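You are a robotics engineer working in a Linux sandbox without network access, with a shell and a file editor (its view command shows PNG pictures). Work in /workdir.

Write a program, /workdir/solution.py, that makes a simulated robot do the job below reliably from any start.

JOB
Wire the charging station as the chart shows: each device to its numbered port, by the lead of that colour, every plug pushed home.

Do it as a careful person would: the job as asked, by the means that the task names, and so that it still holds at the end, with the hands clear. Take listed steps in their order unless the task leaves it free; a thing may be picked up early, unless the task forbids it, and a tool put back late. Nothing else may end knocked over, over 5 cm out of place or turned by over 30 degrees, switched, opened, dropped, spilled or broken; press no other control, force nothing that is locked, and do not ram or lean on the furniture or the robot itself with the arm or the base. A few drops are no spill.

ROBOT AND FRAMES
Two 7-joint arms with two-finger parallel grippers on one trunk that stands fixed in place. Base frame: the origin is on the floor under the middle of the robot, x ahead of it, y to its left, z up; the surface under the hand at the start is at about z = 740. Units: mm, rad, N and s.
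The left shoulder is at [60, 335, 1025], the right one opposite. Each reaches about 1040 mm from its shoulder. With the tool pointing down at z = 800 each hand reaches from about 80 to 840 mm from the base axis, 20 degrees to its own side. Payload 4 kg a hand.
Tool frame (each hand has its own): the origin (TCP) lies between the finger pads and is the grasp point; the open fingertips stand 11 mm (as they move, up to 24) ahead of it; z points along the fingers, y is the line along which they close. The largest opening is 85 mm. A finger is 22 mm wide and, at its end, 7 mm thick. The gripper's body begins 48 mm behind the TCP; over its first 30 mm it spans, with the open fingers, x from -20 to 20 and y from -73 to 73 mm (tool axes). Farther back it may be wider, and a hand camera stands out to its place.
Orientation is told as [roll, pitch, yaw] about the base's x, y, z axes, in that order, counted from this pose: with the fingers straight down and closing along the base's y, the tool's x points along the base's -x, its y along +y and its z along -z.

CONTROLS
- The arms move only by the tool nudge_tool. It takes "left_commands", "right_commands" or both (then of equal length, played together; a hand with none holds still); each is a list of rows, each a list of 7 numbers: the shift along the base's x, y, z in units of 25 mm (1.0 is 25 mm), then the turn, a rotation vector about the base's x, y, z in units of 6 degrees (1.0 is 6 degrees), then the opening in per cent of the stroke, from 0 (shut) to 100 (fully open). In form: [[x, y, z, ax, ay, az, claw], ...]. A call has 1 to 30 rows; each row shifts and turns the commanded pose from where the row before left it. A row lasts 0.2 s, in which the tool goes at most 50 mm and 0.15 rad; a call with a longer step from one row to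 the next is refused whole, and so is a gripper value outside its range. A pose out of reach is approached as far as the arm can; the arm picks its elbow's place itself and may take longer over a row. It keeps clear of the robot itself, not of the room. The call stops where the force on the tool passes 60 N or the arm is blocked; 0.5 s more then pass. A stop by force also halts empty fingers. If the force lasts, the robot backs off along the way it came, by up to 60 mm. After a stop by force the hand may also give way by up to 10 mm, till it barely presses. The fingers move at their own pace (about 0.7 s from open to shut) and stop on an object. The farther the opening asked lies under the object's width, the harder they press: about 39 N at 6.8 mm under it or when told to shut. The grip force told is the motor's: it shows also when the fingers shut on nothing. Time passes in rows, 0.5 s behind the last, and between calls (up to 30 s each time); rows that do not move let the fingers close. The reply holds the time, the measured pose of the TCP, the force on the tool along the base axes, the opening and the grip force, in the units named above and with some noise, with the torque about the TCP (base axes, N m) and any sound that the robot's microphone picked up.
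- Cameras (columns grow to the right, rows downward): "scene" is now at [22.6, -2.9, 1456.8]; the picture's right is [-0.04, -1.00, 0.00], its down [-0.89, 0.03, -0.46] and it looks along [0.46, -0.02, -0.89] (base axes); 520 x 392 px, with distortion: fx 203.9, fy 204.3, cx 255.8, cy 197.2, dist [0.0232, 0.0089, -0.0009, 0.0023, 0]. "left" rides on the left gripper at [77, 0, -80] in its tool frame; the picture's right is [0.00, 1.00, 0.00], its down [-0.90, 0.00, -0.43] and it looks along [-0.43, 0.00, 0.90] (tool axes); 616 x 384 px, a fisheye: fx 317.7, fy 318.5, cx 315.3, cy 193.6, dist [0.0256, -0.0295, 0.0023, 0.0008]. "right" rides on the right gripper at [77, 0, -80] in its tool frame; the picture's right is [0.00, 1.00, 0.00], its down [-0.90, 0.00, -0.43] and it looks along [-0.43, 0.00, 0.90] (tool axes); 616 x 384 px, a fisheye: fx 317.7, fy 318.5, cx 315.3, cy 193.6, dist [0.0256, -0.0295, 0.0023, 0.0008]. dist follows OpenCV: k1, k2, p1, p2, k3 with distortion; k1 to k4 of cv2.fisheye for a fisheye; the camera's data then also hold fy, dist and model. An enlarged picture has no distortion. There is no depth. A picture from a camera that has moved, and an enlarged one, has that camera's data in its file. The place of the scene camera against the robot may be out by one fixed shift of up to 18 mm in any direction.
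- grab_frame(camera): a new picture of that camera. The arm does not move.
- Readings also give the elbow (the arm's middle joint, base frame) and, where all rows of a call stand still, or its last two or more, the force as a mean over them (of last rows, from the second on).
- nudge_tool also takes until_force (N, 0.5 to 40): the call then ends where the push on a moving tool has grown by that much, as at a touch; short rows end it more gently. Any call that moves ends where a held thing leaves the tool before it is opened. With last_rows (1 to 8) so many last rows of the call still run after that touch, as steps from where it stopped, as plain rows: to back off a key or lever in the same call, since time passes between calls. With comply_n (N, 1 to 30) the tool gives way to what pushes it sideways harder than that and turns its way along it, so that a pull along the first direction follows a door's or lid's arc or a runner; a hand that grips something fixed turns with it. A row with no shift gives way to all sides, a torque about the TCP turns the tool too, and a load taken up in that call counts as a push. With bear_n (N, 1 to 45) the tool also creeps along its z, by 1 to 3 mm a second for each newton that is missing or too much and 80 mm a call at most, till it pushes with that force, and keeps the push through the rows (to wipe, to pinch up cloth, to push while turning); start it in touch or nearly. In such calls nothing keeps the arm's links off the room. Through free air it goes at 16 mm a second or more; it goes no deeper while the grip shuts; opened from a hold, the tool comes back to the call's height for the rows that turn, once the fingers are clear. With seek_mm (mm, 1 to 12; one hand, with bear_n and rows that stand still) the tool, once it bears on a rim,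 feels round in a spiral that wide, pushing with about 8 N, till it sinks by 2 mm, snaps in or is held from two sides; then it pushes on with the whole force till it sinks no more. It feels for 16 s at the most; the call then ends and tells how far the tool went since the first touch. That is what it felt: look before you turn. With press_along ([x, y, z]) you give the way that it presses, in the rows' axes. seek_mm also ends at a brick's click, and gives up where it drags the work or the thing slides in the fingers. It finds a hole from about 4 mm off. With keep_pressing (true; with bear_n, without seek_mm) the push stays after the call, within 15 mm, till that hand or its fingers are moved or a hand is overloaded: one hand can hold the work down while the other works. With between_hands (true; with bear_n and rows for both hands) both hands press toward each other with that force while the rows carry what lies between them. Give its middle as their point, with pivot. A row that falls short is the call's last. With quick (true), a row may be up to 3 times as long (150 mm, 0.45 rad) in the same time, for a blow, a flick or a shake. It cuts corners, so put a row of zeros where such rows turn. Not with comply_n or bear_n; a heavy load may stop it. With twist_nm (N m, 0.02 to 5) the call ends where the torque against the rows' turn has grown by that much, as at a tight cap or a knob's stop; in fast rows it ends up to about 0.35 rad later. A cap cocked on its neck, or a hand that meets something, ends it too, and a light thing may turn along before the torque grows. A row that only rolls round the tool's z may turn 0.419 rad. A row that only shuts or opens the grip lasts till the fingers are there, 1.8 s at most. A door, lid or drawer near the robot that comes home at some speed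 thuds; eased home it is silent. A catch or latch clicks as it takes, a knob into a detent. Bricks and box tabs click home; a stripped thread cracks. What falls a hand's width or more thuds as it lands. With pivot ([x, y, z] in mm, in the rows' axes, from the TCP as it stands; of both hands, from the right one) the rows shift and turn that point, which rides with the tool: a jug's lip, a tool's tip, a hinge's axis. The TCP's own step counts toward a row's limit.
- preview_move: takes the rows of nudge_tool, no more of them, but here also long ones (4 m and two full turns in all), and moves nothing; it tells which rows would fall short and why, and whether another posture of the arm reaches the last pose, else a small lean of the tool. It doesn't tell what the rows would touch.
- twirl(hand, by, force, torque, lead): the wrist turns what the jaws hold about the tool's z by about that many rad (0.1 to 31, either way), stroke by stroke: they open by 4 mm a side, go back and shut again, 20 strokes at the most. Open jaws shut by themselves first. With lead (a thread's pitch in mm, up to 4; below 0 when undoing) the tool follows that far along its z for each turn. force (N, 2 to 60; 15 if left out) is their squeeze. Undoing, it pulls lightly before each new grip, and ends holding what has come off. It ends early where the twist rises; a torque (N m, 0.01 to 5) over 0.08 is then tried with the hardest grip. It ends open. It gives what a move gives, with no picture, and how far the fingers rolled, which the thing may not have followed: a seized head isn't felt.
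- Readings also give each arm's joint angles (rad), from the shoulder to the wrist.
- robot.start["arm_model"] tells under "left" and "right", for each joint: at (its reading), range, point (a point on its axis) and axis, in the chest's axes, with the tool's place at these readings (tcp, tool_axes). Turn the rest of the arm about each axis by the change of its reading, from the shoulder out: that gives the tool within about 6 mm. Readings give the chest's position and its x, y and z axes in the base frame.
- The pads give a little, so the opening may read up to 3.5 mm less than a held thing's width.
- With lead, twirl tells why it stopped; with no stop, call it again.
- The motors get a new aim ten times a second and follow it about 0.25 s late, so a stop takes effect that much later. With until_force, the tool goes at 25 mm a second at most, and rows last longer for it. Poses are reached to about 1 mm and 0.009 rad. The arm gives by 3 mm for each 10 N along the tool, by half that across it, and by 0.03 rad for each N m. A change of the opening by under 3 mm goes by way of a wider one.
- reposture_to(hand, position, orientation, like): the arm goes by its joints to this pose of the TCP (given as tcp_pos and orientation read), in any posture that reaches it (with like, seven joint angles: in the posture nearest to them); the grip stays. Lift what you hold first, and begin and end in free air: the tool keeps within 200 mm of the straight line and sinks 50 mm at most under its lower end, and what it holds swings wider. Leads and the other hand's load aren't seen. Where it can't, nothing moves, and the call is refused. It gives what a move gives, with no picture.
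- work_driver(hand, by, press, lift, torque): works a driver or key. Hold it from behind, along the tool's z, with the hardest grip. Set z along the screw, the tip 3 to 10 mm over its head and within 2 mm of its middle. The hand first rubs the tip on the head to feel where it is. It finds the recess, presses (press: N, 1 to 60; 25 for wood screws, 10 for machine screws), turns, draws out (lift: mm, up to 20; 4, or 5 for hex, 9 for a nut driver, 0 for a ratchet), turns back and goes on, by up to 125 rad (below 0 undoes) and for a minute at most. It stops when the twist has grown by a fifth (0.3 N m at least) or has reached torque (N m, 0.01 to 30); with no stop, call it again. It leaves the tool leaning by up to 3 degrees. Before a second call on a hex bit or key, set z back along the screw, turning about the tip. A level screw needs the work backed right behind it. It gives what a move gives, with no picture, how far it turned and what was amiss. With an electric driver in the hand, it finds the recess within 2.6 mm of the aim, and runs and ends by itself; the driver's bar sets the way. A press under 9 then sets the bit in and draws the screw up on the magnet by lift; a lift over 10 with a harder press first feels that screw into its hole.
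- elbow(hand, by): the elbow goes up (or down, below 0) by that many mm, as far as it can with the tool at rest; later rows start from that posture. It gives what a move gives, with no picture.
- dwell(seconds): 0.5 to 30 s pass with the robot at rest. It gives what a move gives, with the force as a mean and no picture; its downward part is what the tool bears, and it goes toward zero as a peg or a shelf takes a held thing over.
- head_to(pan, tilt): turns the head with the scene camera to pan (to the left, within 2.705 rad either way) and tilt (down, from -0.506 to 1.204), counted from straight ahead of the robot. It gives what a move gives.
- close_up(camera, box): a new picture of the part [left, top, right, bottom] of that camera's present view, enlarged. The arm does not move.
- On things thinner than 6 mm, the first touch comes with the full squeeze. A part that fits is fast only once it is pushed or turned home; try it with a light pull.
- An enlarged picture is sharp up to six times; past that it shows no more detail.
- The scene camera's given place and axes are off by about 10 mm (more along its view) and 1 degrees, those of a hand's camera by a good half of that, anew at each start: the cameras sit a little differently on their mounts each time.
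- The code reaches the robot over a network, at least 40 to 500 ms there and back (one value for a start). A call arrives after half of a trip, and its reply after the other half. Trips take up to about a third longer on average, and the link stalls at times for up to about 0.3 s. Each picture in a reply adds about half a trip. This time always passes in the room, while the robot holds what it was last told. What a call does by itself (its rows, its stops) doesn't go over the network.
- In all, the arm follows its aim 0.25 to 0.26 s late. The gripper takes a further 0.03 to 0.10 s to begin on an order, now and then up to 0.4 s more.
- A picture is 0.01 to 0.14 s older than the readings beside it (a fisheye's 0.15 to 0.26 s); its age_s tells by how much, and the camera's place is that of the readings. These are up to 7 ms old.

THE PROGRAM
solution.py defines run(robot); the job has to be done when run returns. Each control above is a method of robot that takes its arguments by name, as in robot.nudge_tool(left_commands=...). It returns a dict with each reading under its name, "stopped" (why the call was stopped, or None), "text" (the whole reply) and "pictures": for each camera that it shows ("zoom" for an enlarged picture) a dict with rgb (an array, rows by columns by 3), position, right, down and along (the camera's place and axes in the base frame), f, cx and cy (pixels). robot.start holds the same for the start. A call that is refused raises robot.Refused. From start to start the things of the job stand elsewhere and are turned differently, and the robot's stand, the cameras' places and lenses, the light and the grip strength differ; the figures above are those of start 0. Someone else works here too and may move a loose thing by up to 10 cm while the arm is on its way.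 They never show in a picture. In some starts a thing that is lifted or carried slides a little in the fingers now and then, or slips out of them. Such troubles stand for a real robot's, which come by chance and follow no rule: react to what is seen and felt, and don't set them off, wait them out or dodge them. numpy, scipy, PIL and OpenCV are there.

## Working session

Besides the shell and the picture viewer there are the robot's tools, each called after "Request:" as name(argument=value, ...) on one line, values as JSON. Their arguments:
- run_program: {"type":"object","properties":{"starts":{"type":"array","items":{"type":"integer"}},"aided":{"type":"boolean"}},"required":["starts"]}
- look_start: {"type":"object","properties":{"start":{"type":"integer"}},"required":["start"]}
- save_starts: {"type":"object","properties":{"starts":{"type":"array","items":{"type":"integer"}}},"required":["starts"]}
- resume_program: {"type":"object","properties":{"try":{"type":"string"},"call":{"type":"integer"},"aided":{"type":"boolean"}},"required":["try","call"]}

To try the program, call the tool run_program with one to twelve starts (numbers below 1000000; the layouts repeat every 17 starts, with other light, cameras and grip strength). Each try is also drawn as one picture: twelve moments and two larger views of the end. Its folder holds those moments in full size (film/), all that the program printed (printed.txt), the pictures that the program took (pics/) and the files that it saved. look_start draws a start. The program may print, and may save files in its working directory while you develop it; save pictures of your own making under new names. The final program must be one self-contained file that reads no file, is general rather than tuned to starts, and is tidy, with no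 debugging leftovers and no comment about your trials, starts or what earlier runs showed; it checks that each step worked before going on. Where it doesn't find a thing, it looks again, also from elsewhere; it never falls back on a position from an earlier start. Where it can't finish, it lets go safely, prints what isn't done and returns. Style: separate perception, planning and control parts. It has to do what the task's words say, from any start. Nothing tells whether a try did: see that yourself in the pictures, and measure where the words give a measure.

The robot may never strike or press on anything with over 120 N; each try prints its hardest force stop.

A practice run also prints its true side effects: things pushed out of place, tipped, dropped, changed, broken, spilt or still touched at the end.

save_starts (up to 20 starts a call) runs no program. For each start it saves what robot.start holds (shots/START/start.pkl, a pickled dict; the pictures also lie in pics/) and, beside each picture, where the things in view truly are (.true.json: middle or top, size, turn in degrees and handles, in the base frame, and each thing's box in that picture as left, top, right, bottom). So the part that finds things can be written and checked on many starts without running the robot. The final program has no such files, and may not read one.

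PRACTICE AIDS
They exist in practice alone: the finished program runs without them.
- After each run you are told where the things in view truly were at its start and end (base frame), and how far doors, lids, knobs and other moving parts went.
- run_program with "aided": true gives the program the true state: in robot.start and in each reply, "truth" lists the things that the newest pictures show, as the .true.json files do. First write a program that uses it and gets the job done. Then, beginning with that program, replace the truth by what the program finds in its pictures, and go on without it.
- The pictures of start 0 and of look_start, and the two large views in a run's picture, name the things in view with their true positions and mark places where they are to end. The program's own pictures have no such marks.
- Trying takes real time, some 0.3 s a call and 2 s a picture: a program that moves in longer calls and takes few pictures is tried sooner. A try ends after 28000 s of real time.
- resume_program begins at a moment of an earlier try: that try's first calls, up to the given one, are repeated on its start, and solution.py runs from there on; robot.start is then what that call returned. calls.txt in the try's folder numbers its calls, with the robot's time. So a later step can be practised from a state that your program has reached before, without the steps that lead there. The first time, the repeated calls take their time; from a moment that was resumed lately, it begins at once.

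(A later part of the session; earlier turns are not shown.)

```bash
cd /workdir && sed -n 1460,1970p solution.py
```

```text
    """Measures all ports, reads the chart and registers the scene camera against the hands."""
    for arm in rig.arms.values():
        arm.park()
    view, pixels = sight_charger(rig)
    middle, yaw = row_pose(view, pixels)
    middles, devices = {}, []
    for arm in rig.arms.values():
        arm.claw = 100.0
        middle, yaw = calibrate_hand(arm, middle, yaw)
        middles[arm.name] = middle
        devices += find_device_ports(arm, middle, yaw)
        arm.park()
    if len(devices) != len(COLOURS):
        raise Trouble(f"{len(devices)} device ports were found")
    devices.sort(key=lambda device: -device[0] @ across(yaw))
    leftward = devices[0][0] - devices[-1][0]
    station = Station(middles, float(np.arctan2(-leftward[0], leftward[1])), [])
    rig.scene_mount = fit_mount(view, pixels, port_row(station.middle, station.yaw, CHARGER_PITCH))

    wires = find_wires(rig, station.middle, station.yaw)
    numbered = port_row(np.zeros(3), station.yaw, CHARGER_PITCH)
    for wire, device in zip(wires, match_devices(wires, [shade for _, shade in devices])):
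        station.ports += [Port(f"the charger's port {wire.number}", wire.colour, numbered[wire.number - 1]),
                          Port(f"device {device + 1} from the left", wire.colour, devices[device][0])]
    return station


def take_survey(rig, station):
    near, far = WORK_DEPTH
    halves = [sorted((-side * 30, side * (WORK_HALF_WIDTH + 10))) for side in SIDE.values()]
    views = [rig.scene_close_up(station.on_table(patch((near, far + 45), half, 900))) for half in halves]
    return Survey(station, views)


# ----------------------------------------------------------------------------
# Control: handling the plugs
# ----------------------------------------------------------------------------

HOVER_Z = TABLE_Z + 120.0
CARRY_Z = TABLE_Z + 80.0
GRIP_Z = TABLE_Z + FINGER_REACH + 1.3
STAND_OFF = 12.0
TIP_AHEAD = BODY_LENGTH / 2 + NOSE_LENGTH
THINNEST = 0.5
TUG = 5.0
SEATING_FORCE = 6.0
PORT_OPENING = 21.0
TIPPING_ROLL = 0.8
# A lead held by its bend: the rise at which it hangs free, the least angle between the pinched cable and
# the legs as they are laid, the way up as (share of the shift, rise), and the way down as (distance ahead, rise).
HANGING = 255.0
LEAST_SLANT = 0.7
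WAY_UP = ((0.0, 20), (0.27, 110), (0.82, 220))
WAY_DOWN = ((TOUCH_DOWN, 230), (200, 208), (130, 185), (70, 140), (25, 80), (3, 30), (0, 9))


def at_height(place_, z):
    """A point or a pose, moved up or down to z."""
    return np.array([*place_[:2], z, *place_[3:]])


class Handler:
    """Carries out moves with one arm."""

    def __init__(self, arm, station):
        self.arm, self.rig, self.station = arm, arm.rig, station
        self.grey = np.full(3, 120.0)
        self.below = GRIP_Z - TABLE_Z - BODY_HEIGHT / 2
        self.tipping_side = arm.side

    @property
    def holding(self):
        return self.arm.claw == 0 and self.arm.width > THINNEST

    # The poses of a move

    def hover_pose(self, point, yaw):
        return pose(at_height(point + 47 * heading(yaw), HOVER_Z), yaw)

    def port_pose(self, port, depth, rise=0.0):
        """The hand with a held plug's tip `depth` inside the port."""
        ahead = (depth - TIP_AHEAD - GRIP_BEHIND) * heading(self.station.yaw)
        return pose(self.station.point(port, self.arm.name) + ahead + (self.below + rise) * UP, self.station.yaw)

    def laying_poses(self, grip, spot, turn):
        """Down on to a spot; a plug that is held by its cable is drawn straight on the way."""
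        drag = (0.0 if grip.on_body else min(grip.reach, 50.0)) * heading(spot.yaw)
        return [pose(at_height(spot.point + share * drag, z), self.arm.wrist_yaw(spot.yaw + turn))
                for share, z in ((1.0, CARRY_Z), (0.6, GRIP_Z + 16), (0.0, GRIP_Z + 8))]

    def overhead(self, spot):
        """A point over the legs of a lead whose bend is at a spot, drawn in to where the hand gets high up."""
        shoulder = np.append(SHOULDER[self.arm.name], spot.point[2])
        away = spot.point + 110 * heading(spot.yaw) - shoulder
        return shoulder + unit(away) * min(np.linalg.norm(away), HIGH_REACH - 20)

    def flight(self, point, yaw, bend, spot):
        """The poses that lift a lead which is held at a point near its bend, and those that lay it down on a spot.
        Held by a leg, it is laid with the hand turned aslant, or else one leg would come to stand on the other."""
        turn, off_middle = wrap(spot.yaw - bend.yaw), (point - bend.point) * [1, 1, 0]
        goal = spot.point + Rotation.from_rotvec(turn * UP).apply(off_middle)
        top, shift = HANGING + np.linalg.norm(off_middle), self.overhead(bend) - point
        slant = wrap(2 * (yaw - bend.yaw)) / 2
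        if abs(slant) < LEAST_SLANT:
            turn += np.copysign(LEAST_SLANT, off_middle @ across(bend.yaw)) - slant
        up = [(point + share * shift, rise) for share, rise in (*WAY_UP, (1.0, top))]
        down = [(self.overhead(spot), top)]
        down += [(goal + ahead * heading(spot.yaw), rise) for ahead, rise in ((TOUCH_DOWN, top), *WAY_DOWN)]
        return [[pose(at_height(at, GRIP_Z + rise), course) for at, rise in way]
                for way, course in ((up, yaw), (down, yaw + turn))]

    def turns(self, move):
        """The turns of the hand against a grip that suit a move, the easiest for the wrist first."""
        return sorted((0.0,) if move.port else (0.0, np.pi),
                      key=lambda turn: abs(self.arm.wrist_yaw(move.grip.yaw + turn) - self.arm.side))

    def can_do(self, move, spot, turn):
        yaw = self.arm.wrist_yaw(move.grip.yaw + turn)
        tighter = yaw - self.arm.side * 0.1
        way = [self.hover_pose(move.grip.point, yaw), pose(at_height(move.grip.point, GRIP_Z - 5), tighter),
               pose(at_height(move.grip.point, CARRY_Z), yaw)]
        if move.port:
            return self.arm.reaches(*way, self.port_pose(move.port, -45, 30), self.port_pose(move.port, 24))
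        if move.bend:
            up, down = self.flight(move.grip.point, yaw, move.bend, spot)
            return self.arm.reaches(*way[:2], *up, *down, at_height(down[-1], GRIP_Z - 5))
        return self.arm.reaches(*way, *self.laying_poses(move.grip, spot, turn))

    # Taking hold

    def look_down(self, point, yaw, size):
        """A fine map of the surroundings of a point, from right above it."""
        if not self.arm.approach(self.hover_pose(point, yaw), settle=2):
            raise Trouble(f"the {self.arm.name} arm was stopped on its way")
        view = self.arm.look(place(patch((-size / 2, size / 2), (-size / 2, size / 2), size), point, yaw))
        self.grey = table_grey(view.rgb)
        return TableMap(plan_grid(point, yaw, (size, size), 2.5), [view], 0.45)

    def check_grip(self, grip, turn, fixtures):
        """Looks at the lead from above and returns the grip as it has to be now."""
        colour = grip.end.colour
        level = TABLE_Z + (BODY_HEIGHT - 1 if grip.on_body else CABLE_WIDTH / 2)
        table = self.look_down(at_height(grip.point, level), self.arm.wrist_yaw(grip.yaw + turn), 100)
        points = {other: table.points_of(other, 0.4 if grip.on_body else 0.6)[::4] for other in COLOURS}
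        own, others = points.pop(colour), np.vstack([fixtures, *points.values()])
        if grip.on_body:
            plugs = [plug for plug in table.plugs(colour) if np.linalg.norm(plug.centre - grip.end.point) < 18]
            plug = min(plugs, key=lambda plug: np.linalg.norm(plug.centre - grip.end.point), default=None)
            if plug is None or np.cos(plug.yaw - grip.yaw) < 0.85:
                raise Trouble(f"the {colour} plug is not where it was seen")
            end = End(colour, plug, grip.end.line)
            forced = Grip(end, plug.centre - grip.reach * heading(plug.yaw), plug.yaw, BODY_OPENINGS[-1], grip.reach)
            fitting = body_grip(self.station, end, own, others, BODY_WIDTH + 1, grip.reach)
            grip = fitting or (forced if grip.crowded else None)
        else:
            near = own[np.linalg.norm((own - grip.point)[:, :2], axis=1) < 10]
            if len(near) < 20:
                raise Trouble(f"the {colour} cable is not where it was seen")
            point = near.mean(axis=0)
            grip = next((replace(grip, point=point, opening=opening) for opening in CABLE_OPENINGS
                         if fingers_fit(point, grip.yaw, opening, CABLE_WIDTH + 6, own, others)),
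                        replace(grip, point=point) if grip.crowded else None)
        if grip is None:
            raise Trouble(f"there is no room for the fingers at the {colour} lead")
        return grip

    def feel_down(self, goal):
        """Goes down towards a pose, and on till something is touched; returns whether it was."""
        near = shifted(goal, 9 * UP)
        return bool(self.arm.aim[2] > near[2] and self.arm.move(near, step=5, until_force=3)
                    or self.arm.move(shifted(goal, -9 * UP), step=1.5, until_force=3))

    def take(self, grip, turn):
        """Closes the fingers on the lead, their tips just off the table.  Returns
        whether the plug is held squarely enough for a port."""
        arm = self.arm
        over = pose(at_height(grip.point, CARRY_Z), arm.aim[5] + wrap(grip.yaw + turn - arm.aim[5]))
        arm.claw = grip.opening / STROKE * 100
        arm.go(over, at_height(over, GRIP_Z + 38), step=25)
        arm.take_out_error()
        touched = self.feel_down(at_height(over, GRIP_Z))
        surface = arm.measured[2] - FINGER_REACH
        if surface > TABLE_Z + 10:
            raise Trouble("the fingers met something above the table")
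        arm.go(at_height(over, arm.measured[2] + (1.3 if grip.on_body else 0.7)))
        arm.set_opening(0)
        self.below = arm.measured[2] - surface - BODY_HEIGHT / 2
        low, high = (BODY_HEIGHT - 2, BODY_WIDTH + 1.4) if grip.on_body else (THINNEST, CABLE_WIDTH + 2)
        if not low < arm.width < high:
            arm.set_opening(max(grip.opening, arm.width + 5))
            raise Trouble(f"the fingers did not close on the {grip.end.colour} lead alone")
        return touched and surface < TABLE_Z + 2.5 and arm.width > BODY_WIDTH - 1.5

    # Laying down

    def carry(self, *waypoints):
        """Lifts what is held, away from the ports, and moves on with it; stops if the lead tugs."""
        start = self.arm.aim
        if self.station.local(start[:3])[0] > -50:
            start = shifted(start, 8 * UP - 20 * heading(self.station.yaw))
        self.arm.go(start, at_height(start, CARRY_Z), *waypoints, step=20, until_force=TUG)

    def lay(self, grip, spot, turn):
        arm = self.arm
        if not grip.on_body and self.station.local(grip.point)[0] > HAND_DEPTH[0] + 55:
            arm.go(shifted(arm.aim, 8 * UP - 35 * heading(grip.yaw)), step=20, until_force=TUG)
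        self.carry(*self.laying_poses(grip, spot, turn))
        if grip.on_body and arm.width < (BODY_HEIGHT + BODY_WIDTH) / 2:
            self.tip_over()
        else:
            self.put_down()

    def lift_over(self, grip, bend, spot):
        """Lifts a lead by its bend till it hangs free, and lays it out straight; returns whether it got to the spot.
        A lead that tugs goes back down the slant that it came up: lowered on to itself, it would kink."""
        arm = self.arm
        up, down = self.flight(grip.point, arm.aim[5], bend, spot)
        free = arm.approach(*up, step=20, until_force=TUG)
        if free:
            arm.approach(*down[:2], step=25, settle=4)
        way = down[2:] if free else [stage for stage in up[::-1] if stage[2] < arm.aim[2]]
        if way and arm.move(*way, step=18) == OUT_OF_REACH:
            arm.approach(way[-1], step=18)
        if not self.holding:
            raise Trouble(f"the {grip.end.colour} lead slipped out of the fingers")
        self.put_down()
        self.leave(grip.end.colour)
        return free

    def leave(self, colour):
        """Rises from a bend that was laid down.  A narrow loop may cling to a finger; then that turns edgeways."""
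        arm, laid = self.arm, self.arm.aim
        point = at_height(laid[:3], TABLE_Z + CABLE_WIDTH / 2)
        for turn in (1.4, -1.4, 0.0):
            self.rise()
            if distance_to(self.look_down(point, laid[5], 80).points_of(colour, 0.6), point[None])[0] < 20:
                return
            low = at_height(laid, GRIP_Z + 10)
            turned = pose(low[:3], laid[5] + turn)
            if arm.reaches(low, turned):
                arm.go(at_height(laid, HOVER_Z), low, turned, step=20, until_force=TUG)

    def put_down(self):
        self.feel_down(at_height(self.arm.aim, GRIP_Z))
        self.arm.set_opening(self.arm.width + 12)

    def tip_over(self):
        """Lets go of a plug or a lead that is held on its edge, so far rolled that it falls flat."""
        arm = self.arm
        for side in (self.tipping_side, -self.tipping_side):
            rolled = pose(at_height(arm.aim[:3] - side * 15 * across(arm.aim[5]), GRIP_Z + 20), arm.aim[5],
                          roll=side * TIPPING_ROLL)
            if arm.reaches(rolled, at_height(rolled, GRIP_Z - 5)):
                self.tipping_side = -side
                arm.go(at_height(arm.aim, GRIP_Z + 20), rolled)
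                self.feel_down(at_height(rolled, GRIP_Z))
                arm.go(shifted(arm.aim, 4 * UP))
                arm.set_opening(arm.width + 10)
                arm.move(shifted(arm.aim, 20 * hand_axes(arm.aim)[:, 2]), step=5, until_force=TUG)
                return
        self.put_down()

    def rise(self):
        """Lifts the hand, and opens it wide as soon as it is above the cables, so that nothing stays in it."""
        arm = self.arm
        if arm.aim[2] < CARRY_Z:
            arm.move(at_height(arm.aim, arm.aim[2] + 22), step=5, until_force=3)
        arm.set_opening(max(arm.width, 46))
        arm.move(pose(at_height(arm.aim[:3], max(arm.aim[2], HOVER_Z)), arm.aim[5]), step=25)

    def withdraw(self):
        """Lifts the hand clear, laying down first what it may still hold, and parks it."""
        arm = self.arm
        if self.holding:
            depth = self.station.local(arm.aim[:3])[0]
            if depth > -85:
                arm.move(shifted(arm.aim, -(85 + depth) * heading(self.station.yaw)), step=5, until_force=2 * TUG)
            self.put_down()
        self.rise()
        arm.park()

    # Plugging in

    def see_hold(self, colour):
        hand = self.arm.measured
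        ahead, left, up = hand_axes(hand).T
        view = self.arm.look([hand[:3] + x * ahead + y * left - self.below * up for x in (-28, 55) for y in (-16, 16)])
        return view, measure_hold(view, hand, colour, self.below, self.grey)

    def line_up(self, port):
        """Sees the plug and the port in one picture.  Returns the pose that
        puts the tip in the port's mouth, or None if the plug sits badly."""
        arm, yaw = self.arm, self.station.yaw
        view, hold = self.see_hold(port.colour)
        if hold is None or not -0.16 < hold.pitch < 0.2 or not -4 < hold.ahead - GRIP_BEHIND < 5.5:
            return None
        mouth = at_height(self.station.point(port, arm.name), TABLE_Z + PORT_RISE)
        for point, contrast in find_slots(view, mouth, yaw, (15, 20), 1):
            if contrast > 0.3:
                mouth = view.hit(view.project(point), mouth, UP)
        tilt = hold.pitch if abs(hold.pitch) > 0.05 else 0.0
        tip = np.array([hold.ahead + TIP_AHEAD * np.cos(tilt), hold.left, -hold.below - TIP_AHEAD * np.sin(tilt)])
        return pose(mouth - hand_axes(pose(mouth, yaw, -tilt)) @ tip, yaw, -tilt)

    def depth(self, mouth):
        return float((self.arm.measured[:3] - mouth[:3]) @ heading(self.station.yaw))

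    def push_home(self, mouth):
        """Pushes till the plug snaps in or stands firm at its full depth; returns whether it did."""
        self.rig.sounds.clear()
        for force in (16.0, 21.0):
            way = (14 + 0.7 * force) * heading(self.station.yaw)
            self.arm.move(shifted(self.arm.aim, way), step=1.0, until_force=force)
            if self.rig.heard("snap"):
                return self.bear_on()
            if self.depth(mouth) < 2.5:
                return False
        return self.depth(mouth) > NOSE_LENGTH - 1.0 and self.bear_on()

    def bear_on(self):
        """Holds the plug against the bottom of its port, ready for the fingers to open; returns whether it is there."""
        forward = heading(self.station.yaw)
        for _ in range(6):
            self.arm.move(shifted(self.arm.aim, 1.5 * forward), settle=3)
            if self.arm.reading("ft_force") @ forward < -SEATING_FORCE:
                return True
        return False

    def release(self):
        """Opens the fingers while they bear on the plug, and then takes the push off."""
        held = self.arm.measured
        self.arm.set_opening(max(PORT_OPENING, self.arm.width + 6))
        self.arm.move(shifted(held, -heading(self.station.yaw)))

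    def insert(self, port):
        """Brings the held plug to the port and pushes it home; returns whether that worked."""
        arm, forward = self.arm, heading(self.station.yaw)
        centring = 0.25 * ((arm.camera().origin - arm.measured[:3]) @ across(arm.aim[5])) * across(self.station.yaw)
        self.carry(self.port_pose(port, -45, 30), self.port_pose(port, -STAND_OFF - 12))
        arm.go(shifted(self.port_pose(port, -STAND_OFF), centring), step=6, settle=2)
        for rise in (0.0, 1.7, -1.7):
            mouth = self.line_up(port)
            if mouth is None:
                return False
            mouth = shifted(mouth, rise * UP)
            arm.go(shifted(mouth, -5 * forward), step=4, settle=2)
            error = (arm.aim - arm.measured)[:3]
            arm.go(shifted(arm.aim, 2 * forward + error - (error @ forward) * forward), step=2)
            if self.push_home(mouth):
                return True
            arm.go(shifted(mouth, -STAND_OFF * forward + centring - rise * UP), step=4, settle=2)
        return False

    # Whole moves

    def carry_out(self, move, spot, turn, planner):
        """Returns whether the move did what it was meant to."""
        self.arm.claw = move.grip.opening / STROKE * 100
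        grip = self.check_grip(move.grip, turn, planner.survey.fixtures)
        square = self.take(grip, turn)
        if move.bend:
            return self.lift_over(grip, move.bend, spot)
        if move.upright:
            self.tip_over()
            return True
        if move.port and square and self.insert(move.port):
            self.release()
            move.port.home = True
            return True
        if move.port:
            spot = next((spot for spot in planner.free_spots(move.grip, planner.before(move.port))
                         if self.arm.reaches(*self.laying_poses(grip, spot, turn))), None)
            if spot is None:
                raise Trouble("there is no room to lay the plug down")
        self.lay(grip, spot, turn)
        return move.port is None

    def inspect(self, port):
        """The plug in a port as seen from above, or None."""
        yaw = self.station.yaw
        seat = self.station.point(port, self.arm.name) - BODY_LENGTH / 2 * heading(yaw)
        table = self.look_down(seat + (BODY_HEIGHT / 2 - 1) * UP, yaw, 80)
        fitting = [plug for plug in table.plugs(port.colour)
                   if np.linalg.norm((plug.centre - seat)[:2]) < 14 and np.cos(plug.yaw - yaw) > 0.85]
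        return fitting[0] if fitting else None

    def make_sure(self, port):
        """Looks at a plug in its port and presses it home once more.  One that will not go home stays in the hand."""
        arm, yaw = self.arm, self.station.yaw
        arm.claw = PORT_OPENING / STROKE * 100
        plug = self.inspect(port)
        if plug is None:
            port.home = False
            raise Trouble(f"no {port.colour} plug shows in {port.name}")
        gap = (self.station.point(port, arm.name) - plug.centre) @ heading(yaw) - BODY_LENGTH / 2
        port.home = port.home and gap < 1.5 and abs(wrap(plug.yaw - yaw)) < 0.1
        grip = pose(at_height(plug.centre - GRIP_BEHIND * heading(yaw), GRIP_Z + PORT_RISE - BODY_HEIGHT / 2), yaw)
        arm.go(shifted(grip, 60 * UP), shifted(grip, 25 * UP), step=25)
        arm.take_out_error()
        arm.go(shifted(grip, 12 * UP), grip, step=4, settle=1, until_force=3)
        arm.set_opening(0)
        if abs(arm.width - BODY_WIDTH) < 2.5:
            mouth = shifted(grip, (gap - NOSE_LENGTH - 1.0) * heading(yaw))
            port.home = self.bear_on() if port.home else self.push_home(mouth)
            if not port.home:
                raise Trouble(f"the {port.colour} plug does not go home in {port.name}")
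        self.release()
        self.rise()


# ----------------------------------------------------------------------------
# The job
# ----------------------------------------------------------------------------

MOST_SEARCHES = 3
MOST_STEPS = 60


def attempt(action, *arguments):
    """Runs an action and returns its result, or False if it ran into trouble or a picture made no sense."""
    try:
        return action(*arguments)
    except (Trouble, ValueError, IndexError) as trouble:
        print(f"Setback: {trouble}.")
        return False


class Job:
    """Shares the planner's moves out between the hands."""

    def __init__(self, rig, station):
        self.rig, self.station = rig, station
        self.planner = Planner(station)
        self.handlers = [Handler(arm, station) for arm in rig.arms.values()]
        self.other_views = list(HEAD_POSES[1:])
        self.checked = False

    def nearest_first(self, *points):
        return sorted(self.handlers, key=lambda handler: max(
            np.linalg.norm(point[:2] - SHOULDER[handler.arm.name]) for point in points))

    def choose(self, survey):
        """The planner's best move that a hand can reach, as (handler, move, spot, turn of the hand)."""
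        for move in self.planner.moves(survey):
            for spot in [None] if move.port else move.spots:
                goal = self.station.point(move.port) if move.port else spot.point
                for handler in self.nearest_first(move.grip.point, goal):
                    for turn in handler.turns(move):
                        if handler.can_do(move, spot, turn):
                            return handler, move, spot, turn
        return None

    def check_ports(self, ports):
        for handler in self.handlers:
            own = [port for port in ports if self.nearest_first(self.station.point(port))[0] is handler]
            for port in sorted(own, key=lambda port: -handler.arm.side * port.offset @ across(self.station.yaw)):
                if attempt(handler.make_sure, port) is False:
                    attempt(handler.withdraw)
            attempt(handler.arm.park)

    def step(self):
        """Looks and does one thing; returns whether all plugs have been seen to be home, or nothing is left to try."""
        survey = take_survey(self.rig, self.station)
        if all(port.home for port in self.station.ports):
            if self.checked:
                return True
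            self.check_ports(self.station.ports)
            self.checked = True
            return False
        self.checked = False
        unsure = [port for port in self.station.ports if port.occupied and not port.home]
        choice = attempt(self.choose, survey)
        if choice:
            handler, move, spot, turn = choice
            self.planner.note(move, spot, attempt(handler.carry_out, move, spot, turn, self.planner))
            attempt(handler.withdraw)
        elif unsure:
            self.check_ports(unsure)
        elif self.other_views:
            self.rig.turn_head(*self.other_views.pop(0))
            self.planner.setbacks.clear()
        else:
            return True
        return False

    def work(self):
        """Returns the ports whose plugs are not home in the end."""
        for _ in range(MOST_STEPS):
            if attempt(self.step):
                break
        for handler in self.handlers:
            if handler.holding:
                attempt(handler.withdraw)
        return [port for port in self.station.ports if not port.home]


def run(robot):
    rig = Rig(robot)
    for _ in range(MOST_SEARCHES):
        station = attempt(find_station, rig)
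        if station:
            undone = [f"the {port.colour} plug is not home in {port.name}" for port in Job(rig, station).work()]
            break
    else:
        for arm in rig.arms.values():
            attempt(arm.park)
        undone = ["the station was not made out, so nothing is wired"]
    print(f"Not done: {'; '.join(undone)}." if undone else "All eight plugs are home.")
```

Request:
run_program(starts=[510,511,512,513,514,515,516,517,518,519,520,521], aided=false)

```text
start 510: the program ran to its end; ended at 737 s after 432 calls; force stops 0; side effects: none; picture: runs/040_start510/film.png
truly, at the start (base frame, mm): red lead middle [265.0, -112.0, 745.0]; red plug middle [348.0, -22.0, 744.0], turned -57.0 degrees; red plug middle [380.0, -76.0, 745.0], turned -58.0 degrees; blue lead middle [308.0, -244.0, 742.0]; blue plug middle [427.0, -261.0, 744.0], turned -112.0 degrees; blue plug middle [406.0, -313.0, 744.0], turned -112.0 degrees; yellow lead middle [325.0, 72.0, 742.0]; yellow plug middle [445.0, 73.0, 744.0], turned -103.0 degrees; yellow plug middle [433.0, 18.0, 744.0], turned -103.0 degrees; green lead middle [298.0, -110.0, 742.0]; green plug middle [417.0, -126.0, 744.0], turned -112.0 degrees; green plug middle [395.0, -179.0, 744.0], turned -109.0 degrees; power bank middle [540.0, 75.0, 768.0], turned -90.0 degrees; pocket router middle [539.0, -295.0, 768.0], turned -90.0 degrees; loan phone middle [562.0, 175.0, 768.0], turned -90.0 degrees; travel speaker middle [533.0, -195.0, 775.0], turned -90.0 degrees
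truly, at the end (base frame, mm): red lead middle [373.0, 66.0, 753.0]; red plug middle [478.0, 176.0, 768.0], turned -90.0 degrees; red plug middle [478.0, -42.0, 768.0], turned -90.0 degrees; blue lead middle [363.0, 30.0, 754.0]; blue plug middle [478.0, 75.0, 768.0], turned -90.0 degrees; blue plug middle [478.0, -5.0, 768.0], turned -90.0 degrees; yellow lead middle [363.0, -151.0, 754.0]; yellow plug middle [478.0, -114.0, 768.0], turned -90.0 degrees; yellow plug middle [478.0, -195.0, 768.0], turned -90.0 degrees; green lead middle [374.0, -185.0, 753.0]; green plug middle [478.0, -78.0, 768.0], turned -90.0 degrees; green plug middle [478.0, -294.0, 768.0], turned -90.0 degrees; scrap tray middle [285.0, -530.0, 755.0], turned -90.0 degrees; wide rocker middle [332.0, 532.0, 744.0], turned -94.0 degrees; switch module middle [246.0, 554.0, 752.0], turned -86.0 degrees; switch module middle [246.0, 501.0, 752.0], turned -93.0 degrees
All eight plugs are home.

start 511: the program ran to its end; ended at 681 s after 405 calls; force stops 0; side effects: none; picture: runs/040_start511/film.png
truly, at the start (base frame, mm): red lead middle [312.0, -17.0, 742.0]; red plug middle [411.0, 45.0, 744.0], turned -73.0 degrees; red plug middle [436.0, -5.0, 744.0], turned -75.0 degrees; blue lead middle [373.0, -288.0, 742.0]; blue plug middle [482.0, -238.0, 744.0], turned -79.0 degrees; blue plug middle [493.0, -293.0, 744.0], turned -79.0 degrees; yellow lead middle [379.0, 158.0, 742.0]; yellow plug middle [488.0, 207.0, 744.0], turned -79.0 degrees; yellow plug middle [499.0, 152.0, 744.0], turned -79.0 degrees; green lead middle [300.0, -34.0, 745.0]; green plug middle [431.0, -49.0, 744.0], turned -100.0 degrees; green plug middle [383.0, -102.0, 744.0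], turned -105.0 degrees; loan phone middle [612.0, 225.0, 768.0], turned -90.0 degrees; power bank middle [590.0, 125.0, 768.0], turned -90.0 degrees; travel speaker middle [583.0, -145.0, 775.0], turned -90.0 degrees; pocket router middle [589.0, -245.0, 768.0], turned -90.0 degrees
truly, at the end (base frame, mm): red lead middle [423.0, 116.0, 754.0]; red plug middle [528.0, 224.0, 768.0], turned -90.0 degrees; red plug middle [528.0, 8.0, 768.0], turned -90.0 degrees; blue lead middle [413.0, 79.0, 755.0]; blue plug middle [528.0, 125.0, 768.0], turned -90.0 degrees; blue plug middle [528.0, 44.0, 768.0], turned -90.0 degrees; yellow lead middle [413.0, -101.0, 755.0]; yellow plug middle [528.0, -64.0, 768.0], turned -90.0 degrees; yellow plug middle [528.0, -145.0, 768.0], turned -90.0 degrees; green lead middle [424.0, -136.0, 754.0]; green plug middle [528.0, -28.0, 768.0], turned -90.0 degrees; green plug middle [528.0, -245.0, 768.0], turned -90.0 degrees; switch module middle [296.0, 551.0, 752.0], turned -93.0 degrees; switch module middle [296.0, 604.0, 752.0], turned -86.0 degrees; scrap tray middle [335.0, -480.0, 755.0], turned -90.0 degrees; earpiece speaker middle [350.0, -610.0, 749.0], turned -90.0 degrees
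All eight plugs are home.

start 512: the program ran to its end; ended at 751 s after 406 calls; force stops 0; side effects: none; picture: runs/040_start512/film.png
truly, at the start (base frame, mm): red lead middle [431.0, 156.0, 742.0]; red plug middle [548.0, 184.0, 744.0], turned -90.0 degrees; red plug middle [547.0, 128.0, 744.0], turned -90.0 degrees; blue lead middle [371.0, -118.0, 742.0]; blue plug middle [489.0, -95.0, 744.0], turned -92.0 degrees; blue plug middle [487.0, -151.0, 744.0], turned -92.0 degrees; yellow lead middle [451.0, 256.0, 742.0]; yellow plug middle [564.0, 295.0, 744.0], turned -84.0 degrees; yellow plug middle [570.0, 240.0, 744.0], turned -84.0 degrees; green lead middle [467.0, -16.0, 742.0]; green plug middle [575.0, 37.0, 744.0], turned -77.0 degrees; green plug middle [587.0, -17.0, 744.0], turned -77.0 degrees; travel speaker middle [683.0, -95.0, 775.0], turned -90.0 degrees; pocket router middle [689.0, -195.0, 768.0], turned -90.0 degrees; power bank middle [690.0, 175.0, 768.0], turned -90.0 degrees; loan phone middle [712.0, 275.0, 768.0], turned -90.0 degrees
truly, at the end (base frame, mm): red lead middle [523.0, 166.0, 754.0]; red plug middle [628.0, 275.0, 768.0], turned -90.0 degrees; red plug middle [628.0, 58.0, 768.0], turned -90.0 degrees; blue lead middle [513.0, 131.0, 755.0]; blue plug middle [628.0, 175.0, 768.0], turned -90.0 degrees; blue plug middle [628.0, 94.0, 768.0], turned -90.0 degrees; yellow lead middle [513.0, -51.0, 755.0]; yellow plug middle [628.0, -13.0, 768.0], turned -90.0 degrees; yellow plug middle [628.0, -94.0, 768.0], turned -90.0 degrees; green lead middle [524.0, -86.0, 754.0]; green plug middle [628.0, 22.0, 768.0], turned -90.0 degrees; green plug middle [628.0, -194.0, 768.0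], turned -90.0 degrees; switch module middle [396.0, 601.0, 752.0], turned -93.0 degrees; switch module middle [396.0, 654.0, 752.0], turned -86.0 degrees; earpiece speaker middle [450.0, -560.0, 749.0], turned -90.0 degrees; cover frame middle [430.0, 460.0, 747.0], turned -92.0 degrees
All eight plugs are home.

start 513: the program ran to its end; ended at 779 s after 460 calls; force stops 0; side effects: none; picture: runs/040_start513/film.png
truly, at the start (base frame, mm): red lead middle [360.0, -22.0, 742.0]; red plug middle [477.0, 4.0, 744.0], turned -91.0 degrees; red plug middle [476.0, -52.0, 744.0], turned -91.0 degrees; blue lead middle [323.0, -348.0, 742.0]; blue plug middle [419.0, -276.0, 744.0], turned -67.0 degrees; blue plug middle [441.0, -328.0, 744.0], turned -67.0 degrees; yellow lead middle [375.0, 75.0, 742.0]; yellow plug middle [479.0, 134.0, 744.0], turned -74.0 degrees; yellow plug middle [495.0, 80.0, 744.0], turned -74.0 degrees; green lead middle [353.0, -191.0, 742.0]; green plug middle [445.0, -115.0, 744.0], turned -64.0 degrees; green plug middle [469.0, -165.0, 744.0], turned -64.0 degrees; pocket router middle [589.0, -345.0, 768.0], turned -90.0 degrees; travel speaker middle [583.0, -245.0, 775.0], turned -90.0 degrees; power bank middle [590.0, 25.0, 768.0], turned -90.0 degrees; charging chart middle [791.0, -141.0, 873.0], turned -93.0 degrees
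truly, at the end (base frame, mm): red lead middle [424.0, 17.0, 754.0]; red plug middle [528.0, 126.0, 768.0], turned -90.0 degrees; red plug middle [528.0, -91.0, 768.0], turned -90.0 degrees; blue lead middle [413.0, -22.0, 755.0]; blue plug middle [528.0, 25.0, 768.0], turned -90.0 degrees; blue plug middle [528.0, -56.0, 768.0], turned -90.0 degrees; yellow lead middle [413.0, -202.0, 755.0]; yellow plug middle [528.0, -164.0, 768.0], turned -90.0 degrees; yellow plug middle [528.0, -244.0, 768.0], turned -90.0 degrees; green lead middle [424.0, -236.0, 754.0]; green plug middle [528.0, -128.0, 768.0], turned -90.0 degrees; green plug middle [528.0, -345.0, 768.0], turned -90.0 degrees; switch module middle [296.0, 557.0, 752.0], turned -92.0 degrees; switch module middle [296.0, 504.0, 752.0], turned -86.0 degrees; scrap tray middle [335.0, -580.0, 755.0], turned -90.0 degrees; switch module middle [296.0, 610.0, 752.0], turned -85.0 degrees
All eight plugs are home.

start 514: the program ran to its end; ended at 821 s after 470 calls; force stops 0; side effects: none; picture: runs/040_start514/film.png
truly, at the start (base frame, mm): red lead middle [354.0, 105.0, 744.0]; red plug middle [473.0, 70.0, 745.0], turned -120.0 degrees; red plug middle [436.0, 21.0, 744.0], turned -117.0 degrees; blue lead middle [363.0, -182.0, 742.0]; blue plug middle [483.0, -187.0, 744.0], turned -106.0 degrees; blue plug middle [468.0, -240.0, 744.0], turned -106.0 degrees; yellow lead middle [360.0, 102.0, 744.0]; yellow plug middle [454.0, 175.0, 744.0], turned -69.0 degrees; yellow plug middle [481.0, 122.0, 744.0], turned -66.0 degrees; green lead middle [375.0, -27.0, 742.0]; green plug middle [490.0, -61.0, 744.0], turned -120.0 degrees; green plug middle [462.0,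 -110.0, 744.0], turned -120.0 degrees; pocket router middle [589.0, -245.0, 768.0], turned -90.0 degrees; travel speaker middle [583.0, -145.0, 775.0], turned -90.0 degrees; power bank middle [590.0, 125.0, 768.0], turned -90.0 degrees; loan phone middle [612.0, 225.0, 768.0], turned -90.0 degrees
truly, at the end (base frame, mm): red lead middle [423.0, 116.0, 753.0]; red plug middle [528.0, 225.0, 768.0], turned -90.0 degrees; red plug middle [528.0, 8.0, 768.0], turned -90.0 degrees; blue lead middle [413.0, 81.0, 754.0]; blue plug middle [528.0, 125.0, 768.0], turned -90.0 degrees; blue plug middle [528.0, 44.0, 768.0], turned -90.0 degrees; yellow lead middle [413.0, -100.0, 755.0]; yellow plug middle [528.0, -64.0, 768.0], turned -90.0 degrees; yellow plug middle [528.0, -145.0, 768.0], turned -90.0 degrees; green lead middle [424.0, -135.0, 754.0]; green plug middle [528.0, -27.0, 768.0], turned -90.0 degrees; green plug middle [528.0, -244.0, 768.0], turned -90.0 degrees; switch module middle [296.0, 551.0, 752.0], turned -93.0 degrees; switch module middle [296.0, 604.0, 752.0], turned -86.0 degrees; scrap tray middle [335.0, -480.0, 755.0], turned -90.0 degrees; earpiece speaker middle [350.0, -610.0, 749.0], turned -90.0 degrees
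Setback: there is no room for the fingers at the yellow lead.
Setback: there is no room for the fingers at the yellow lead.
All eight plugs are home.

start 515: the program ran to its end; ended at 656 s after 432 calls; force stops 0; side effects: none; picture: runs/040_start515/film.png
truly, at the start (base frame, mm): red lead middle [346.0, -40.0, 742.0]; red plug middle [435.0, 40.0, 744.0], turned -62.0 degrees; red plug middle [462.0, -9.0, 744.0], turned -62.0 degrees; blue lead middle [331.0, -278.0, 743.0]; blue plug middle [451.0, -268.0, 744.0], turned -92.0 degrees; blue plug middle [441.0, -319.0, 744.0], turned -100.0 degrees; yellow lead middle [263.0, 97.0, 742.0]; yellow plug middle [380.0, 69.0, 744.0], turned -117.0 degrees; yellow plug middle [354.0, 19.0, 744.0], turned -117.0 degrees; green lead middle [336.0, -205.0, 743.0]; green plug middle [443.0, -144.0, 744.0], turned -74.0 degrees; green plug middle [453.0, -200.0, 744.0], turned -73.0 degrees; power bank middle [590.0, 75.0, 768.0], turned -90.0 degrees; travel speaker middle [583.0, -195.0, 775.0], turned -90.0 degrees; loan phone middle [612.0, 175.0, 768.0], turned -90.0 degrees; pocket router middle [589.0, -295.0, 768.0], turned -90.0 degrees
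truly, at the end (base frame, mm): red lead middle [423.0, 66.0, 754.0]; red plug middle [528.0, 175.0, 768.0], turned -90.0 degrees; red plug middle [528.0, -42.0, 768.0], turned -90.0 degrees; blue lead middle [413.0, 33.0, 755.0]; blue plug middle [528.0, 75.0, 768.0], turned -90.0 degrees; blue plug middle [528.0, -6.0, 768.0], turned -90.0 degrees; yellow lead middle [413.0, -152.0, 755.0]; yellow plug middle [528.0, -114.0, 768.0], turned -90.0 degrees; yellow plug middle [528.0, -195.0, 768.0], turned -90.0 degrees; green lead middle [424.0, -185.0, 754.0]; green plug middle [528.0, -78.0, 768.0], turned -90.0 degrees; green plug middle [528.0, -294.0, 768.0], turned -90.0 degrees; scrap tray middle [335.0, -530.0, 755.0], turned -90.0 degrees; switch module middle [296.0, 554.0, 752.0], turned -86.0 degrees; switch module middle [296.0, 501.0, 752.0], turned -93.0 degrees; switch module middle [296.0, 607.0, 752.0], turned -92.0 degrees
All eight plugs are home.

start 516: the program ran to its end; ended at 693 s after 411 calls; force stops 0; side effects: none; picture: runs/040_start516/film.png
truly, at the start (base frame, mm): red lead middle [286.0, 31.0, 742.0]; red plug middle [390.0, 91.0, 744.0], turned -74.0 degrees; red plug middle [406.0, 37.0, 744.0], turned -74.0 degrees; blue lead middle [332.0, -299.0, 742.0]; blue plug middle [413.0, -211.0, 744.0], turned -56.0 degrees; blue plug middle [444.0, -257.0, 744.0], turned -56.0 degrees; yellow lead middle [327.0, 147.0, 742.0]; yellow plug middle [425.0, 216.0, 744.0], turned -68.0 degrees; yellow plug middle [446.0, 164.0, 744.0], turned -68.0 degrees; green lead middle [319.0, -172.0, 742.0]; green plug middle [424.0, -114.0, 744.0], turned -75.0 degrees; green plug middle [439.0, -168.0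, 744.0], turned -75.0 degrees; pocket router middle [539.0, -245.0, 768.0], turned -90.0 degrees; travel speaker middle [533.0, -145.0, 775.0], turned -90.0 degrees; loan phone middle [562.0, 225.0, 768.0], turned -90.0 degrees; power bank middle [540.0, 125.0, 768.0], turned -90.0 degrees
truly, at the end (base frame, mm): red lead middle [374.0, 117.0, 754.0]; red plug middle [478.0, 226.0, 768.0], turned -90.0 degrees; red plug middle [478.0, 8.0, 768.0], turned -90.0 degrees; blue lead middle [363.0, 81.0, 755.0]; blue plug middle [478.0, 126.0, 768.0], turned -90.0 degrees; blue plug middle [478.0, 44.0, 768.0], turned -90.0 degrees; yellow lead middle [363.0, -101.0, 755.0]; yellow plug middle [478.0, -64.0, 768.0], turned -90.0 degrees; yellow plug middle [478.0, -145.0, 768.0], turned -90.0 degrees; green lead middle [374.0, -136.0, 754.0]; green plug middle [478.0, -28.0, 768.0], turned -90.0 degrees; green plug middle [478.0, -245.0, 768.0], turned -90.0 degrees; wide rocker middle [332.0, 518.0, 744.0], turned -93.0 degrees; wide rocker middle [332.0, 582.0, 744.0], turned -94.0 degrees; switch module middle [246.0, 551.0, 752.0], turned -93.0 degrees; earpiece speaker middle [300.0, -610.0, 749.0], turned -90.0 degrees
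All eight plugs are home.

start 517: the program ran to its end; ended at 815 s after 495 calls; force stops 0; side effects: none; picture: runs/040_start517/film.png
truly, at the start (base frame, mm): red lead middle [310.0, 57.0, 742.0]; red plug middle [427.0, 86.0, 744.0], turned -89.0 degrees; red plug middle [428.0, 30.0, 744.0], turned -89.0 degrees; blue lead middle [258.0, -240.0, 742.0]; blue plug middle [347.0, -160.0, 744.0], turned -62.0 degrees; blue plug middle [374.0, -209.0, 744.0], turned -62.0 degrees; yellow lead middle [293.0, 259.0, 742.0]; yellow plug middle [411.0, 235.0, 744.0], turned -115.0 degrees; yellow plug middle [388.0, 185.0, 744.0], turned -115.0 degrees; green lead middle [311.0, -58.0, 742.0]; green plug middle [427.0, -86.0, 744.0], turned -117.0 degrees; green plug middle [402.0, -136.0, 744.0], turned -117.0 degrees; pocket router middle [539.0, -245.0, 768.0], turned -90.0 degrees; travel speaker middle [533.0, -145.0, 775.0], turned -90.0 degrees; power bank middle [540.0, 125.0, 768.0], turned -90.0 degrees; loan phone middle [562.0, 225.0, 768.0], turned -90.0 degrees
truly, at the end (base frame, mm): red lead middle [374.0, 116.0, 754.0]; red plug middle [478.0, 226.0, 768.0], turned -90.0 degrees; red plug middle [478.0, 8.0, 768.0], turned -90.0 degrees; blue lead middle [364.0, 79.0, 759.0]; blue plug middle [478.0, 44.0, 768.0], turned 90.0 degrees; blue plug middle [478.0, 125.0, 768.0], turned 90.0 degrees; yellow lead middle [363.0, -103.0, 755.0]; yellow plug middle [478.0, -64.0, 768.0], turned -90.0 degrees; yellow plug middle [478.0, -145.0, 768.0], turned -90.0 degrees; green lead middle [374.0, -136.0, 754.0]; green plug middle [478.0, -28.0, 768.0], turned -90.0 degrees; green plug middle [478.0, -245.0, 768.0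], turned -90.0 degrees; wide rocker middle [332.0, 518.0, 744.0], turned -93.0 degrees; wide rocker middle [332.0, 582.0, 744.0], turned -94.0 degrees; switch module middle [246.0, 551.0, 752.0], turned -93.0 degrees; scrap tray middle [285.0, -480.0, 755.0], turned -90.0 degrees
All eight plugs are home.

start 518: the program ran to its end; ended at 812 s after 428 calls; force stops 0; side effects: none; picture: runs/040_start518/film.png
truly, at the start (base frame, mm): red lead middle [431.0, 30.0, 742.0]; red plug middle [510.0, 120.0, 744.0], turned -55.0 degrees; red plug middle [542.0, 75.0, 744.0], turned -55.0 degrees; blue lead middle [351.0, -201.0, 742.0]; blue plug middle [469.0, -182.0, 744.0], turned -94.0 degrees; blue plug middle [465.0, -238.0, 744.0], turned -94.0 degrees; yellow lead middle [378.0, 241.0, 742.0]; yellow plug middle [497.0, 227.0, 744.0], turned -110.0 degrees; yellow plug middle [478.0, 175.0, 744.0], turned -110.0 degrees; green lead middle [424.0, -116.0, 742.0]; green plug middle [541.0, -89.0, 744.0], turned -91.0 degrees; green plug middle [540.0, -145.0, 744.0], turned -91.0 degrees; power bank middle [640.0, 125.0, 768.0], turned -90.0 degrees; loan phone middle [662.0, 225.0, 768.0], turned -90.0 degrees; pocket router middle [639.0, -245.0, 768.0], turned -90.0 degrees; travel speaker middle [633.0, -145.0, 775.0], turned -90.0 degrees
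truly, at the end (base frame, mm): red lead middle [474.0, 116.0, 754.0]; red plug middle [578.0, 226.0, 768.0], turned -90.0 degrees; red plug middle [578.0, 8.0, 768.0], turned -90.0 degrees; blue lead middle [463.0, 80.0, 755.0]; blue plug middle [578.0, 126.0, 768.0], turned -90.0 degrees; blue plug middle [578.0, 44.0, 768.0], turned -90.0 degrees; yellow lead middle [463.0, -100.0, 755.0]; yellow plug middle [578.0, -63.0, 768.0], turned -90.0 degrees; yellow plug middle [578.0, -145.0, 768.0], turned -90.0 degrees; green lead middle [474.0, -135.0, 754.0]; green plug middle [578.0, -28.0, 768.0], turned -90.0 degrees; green plug middle [578.0, -244.0, 768.0], turned -90.0 degrees; switch module middle [346.0, 551.0, 752.0], turned -93.0 degrees; switch module middle [346.0, 604.0, 752.0], turned -86.0 degrees; scrap tray middle [385.0, -480.0, 755.0], turned -90.0 degrees; earpiece speaker middle [400.0, -610.0, 749.0], turned -90.0 degrees
All eight plugs are home.

start 519: the program ran to its end; ended at 772 s after 459 calls; force stops 0; side effects: none; picture: runs/040_start519/film.png
truly, at the start (base frame, mm): red lead middle [352.0, 45.0, 743.0]; red plug middle [448.0, 118.0, 744.0], turned -65.0 degrees; red plug middle [470.0, 65.0, 744.0], turned -66.0 degrees; blue lead middle [316.0, -141.0, 742.0]; blue plug middle [434.0, -162.0, 744.0], turned -114.0 degrees; blue plug middle [412.0, -213.0, 744.0], turned -114.0 degrees; yellow lead middle [386.0, 234.0, 742.0]; yellow plug middle [502.0, 267.0, 744.0], turned -87.0 degrees; yellow plug middle [504.0, 211.0, 744.0], turned -87.0 degrees; green lead middle [333.0, 33.0, 744.0]; green plug middle [451.0, 13.0, 745.0], turned -113.0 degrees; green plug middle [428.0, -39.0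, 744.0], turned -113.0 degrees; travel speaker middle [583.0, -145.0, 775.0], turned -90.0 degrees; pocket router middle [589.0, -245.0, 768.0], turned -90.0 degrees; loan phone middle [612.0, 225.0, 768.0], turned -90.0 degrees; power bank middle [590.0, 125.0, 768.0], turned -90.0 degrees
truly, at the end (base frame, mm): red lead middle [424.0, 117.0, 754.0]; red plug middle [528.0, 225.0, 768.0], turned -90.0 degrees; red plug middle [528.0, 8.0, 768.0], turned -90.0 degrees; blue lead middle [413.0, 80.0, 755.0]; blue plug middle [528.0, 125.0, 768.0], turned -90.0 degrees; blue plug middle [528.0, 44.0, 768.0], turned -90.0 degrees; yellow lead middle [413.0, -100.0, 754.0]; yellow plug middle [528.0, -63.0, 768.0], turned -90.0 degrees; yellow plug middle [528.0, -144.0, 768.0], turned -90.0 degrees; green lead middle [424.0, -134.0, 753.0]; green plug middle [528.0, -27.0, 768.0], turned -90.0 degrees; green plug middle [528.0, -244.0, 768.0], turned -90.0 degrees; switch module middle [296.0, 551.0, 752.0], turned -93.0 degrees; switch module middle [296.0, 604.0, 752.0], turned -86.0 degrees; scrap tray middle [335.0, -480.0, 755.0], turned -90.0 degrees; earpiece speaker middle [350.0, -610.0, 749.0], turned -90.0 degrees
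All eight plugs are home.

start 520: the program ran to its end; ended at 903 s after 457 calls; force stops 0; side effects: none; picture: runs/040_start520/film.png
truly, at the start (base frame, mm): red lead middle [363.0, 62.0, 743.0]; red plug middle [471.0, 12.0, 744.0], turned -127.0 degrees; red plug middle [439.0, -31.0, 744.0], turned -128.0 degrees; blue lead middle [281.0, -210.0, 742.0]; blue plug middle [395.0, -247.0, 744.0], turned -122.0 degrees; blue plug middle [366.0, -295.0, 744.0], turned -122.0 degrees; yellow lead middle [366.0, 111.0, 743.0]; yellow plug middle [482.0, 116.0, 744.0], turned -97.0 degrees; yellow plug middle [481.0, 79.0, 744.0], turned -99.0 degrees; green lead middle [376.0, -99.0, 742.0]; green plug middle [491.0, -65.0, 744.0], turned -87.0 degrees; green plug middle [493.0, -121.0, 744.0], turned -87.0 degrees; pocket router middle [589.0, -345.0, 768.0], turned -90.0 degrees; travel speaker middle [583.0, -245.0, 775.0], turned -90.0 degrees; power bank middle [590.0, 25.0, 768.0], turned -90.0 degrees; loan phone middle [612.0, 125.0, 768.0], turned -90.0 degrees
truly, at the end (base frame, mm): red lead middle [423.0, 14.0, 754.0]; red plug middle [528.0, 125.0, 768.0], turned -90.0 degrees; red plug middle [528.0, -92.0, 768.0], turned -90.0 degrees; blue lead middle [413.0, -16.0, 755.0]; blue plug middle [528.0, 25.0, 768.0], turned -90.0 degrees; blue plug middle [528.0, -56.0, 768.0], turned -90.0 degrees; yellow lead middle [413.0, -201.0, 755.0]; yellow plug middle [528.0, -164.0, 768.0], turned -90.0 degrees; yellow plug middle [528.0, -244.0, 768.0], turned -90.0 degrees; green lead middle [425.0, -233.0, 755.0]; green plug middle [528.0, -128.0, 768.0], turned -90.0 degrees; green plug middle [528.0, -344.0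, 768.0], turned -90.0 degrees; switch module middle [296.0, 557.0, 752.0], turned -92.0 degrees; switch module middle [296.0, 504.0, 752.0], turned -86.0 degrees; scrap tray middle [335.0, -580.0, 755.0], turned -90.0 degrees; switch module middle [296.0, 610.0, 752.0], turned -85.0 degrees
All eight plugs are home.

start 521: the program ran to its end; ended at 794 s after 430 calls; force stops 0; side effects: none; picture: runs/040_start521/film.png
truly, at the start (base frame, mm): red lead middle [372.0, 58.0, 742.0]; red plug middle [486.0, 95.0, 744.0], turned -86.0 degrees; red plug middle [491.0, 39.0, 744.0], turned -86.0 degrees; blue lead middle [380.0, -169.0, 742.0]; blue plug middle [495.0, -134.0, 744.0], turned -86.0 degrees; blue plug middle [498.0, -190.0, 744.0], turned -86.0 degrees; yellow lead middle [375.0, 290.0, 742.0]; yellow plug middle [487.0, 246.0, 744.0], turned -125.0 degrees; yellow plug middle [455.0, 201.0, 744.0], turned -125.0 degrees; green lead middle [416.0, -54.0, 742.0]; green plug middle [531.0, -24.0, 744.0], turned -89.0 degrees; green plug middle [532.0, -80.0, 744.0], turned -89.0 degrees; power bank middle [640.0, 175.0, 768.0], turned -90.0 degrees; loan phone middle [662.0, 275.0, 768.0], turned -90.0 degrees; travel speaker middle [633.0, -95.0, 775.0], turned -90.0 degrees; pocket router middle [639.0, -195.0, 768.0], turned -90.0 degrees
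truly, at the end (base frame, mm): red lead middle [474.0, 167.0, 754.0]; red plug middle [578.0, 275.0, 768.0], turned -90.0 degrees; red plug middle [578.0, 58.0, 768.0], turned -90.0 degrees; blue lead middle [463.0, 130.0, 755.0]; blue plug middle [578.0, 175.0, 768.0], turned -90.0 degrees; blue plug middle [578.0, 94.0, 768.0], turned -90.0 degrees; yellow lead middle [463.0, -51.0, 755.0]; yellow plug middle [578.0, -13.0, 768.0], turned -90.0 degrees; yellow plug middle [578.0, -94.0, 768.0], turned -90.0 degrees; green lead middle [474.0, -86.0, 754.0]; green plug middle [578.0, 22.0, 768.0], turned -90.0 degrees; green plug middle [578.0, -195.0, 768.0], turned -90.0 degrees; switch module middle [346.0, 601.0, 752.0], turned -93.0 degrees; earpiece speaker middle [400.0, -560.0, 749.0], turned -90.0 degrees; cover frame middle [380.0, 460.0, 747.0], turned -92.0 degrees; switch module middle [346.0, 654.0, 752.0], turned -86.0 degrees
All eight plugs are home.
```

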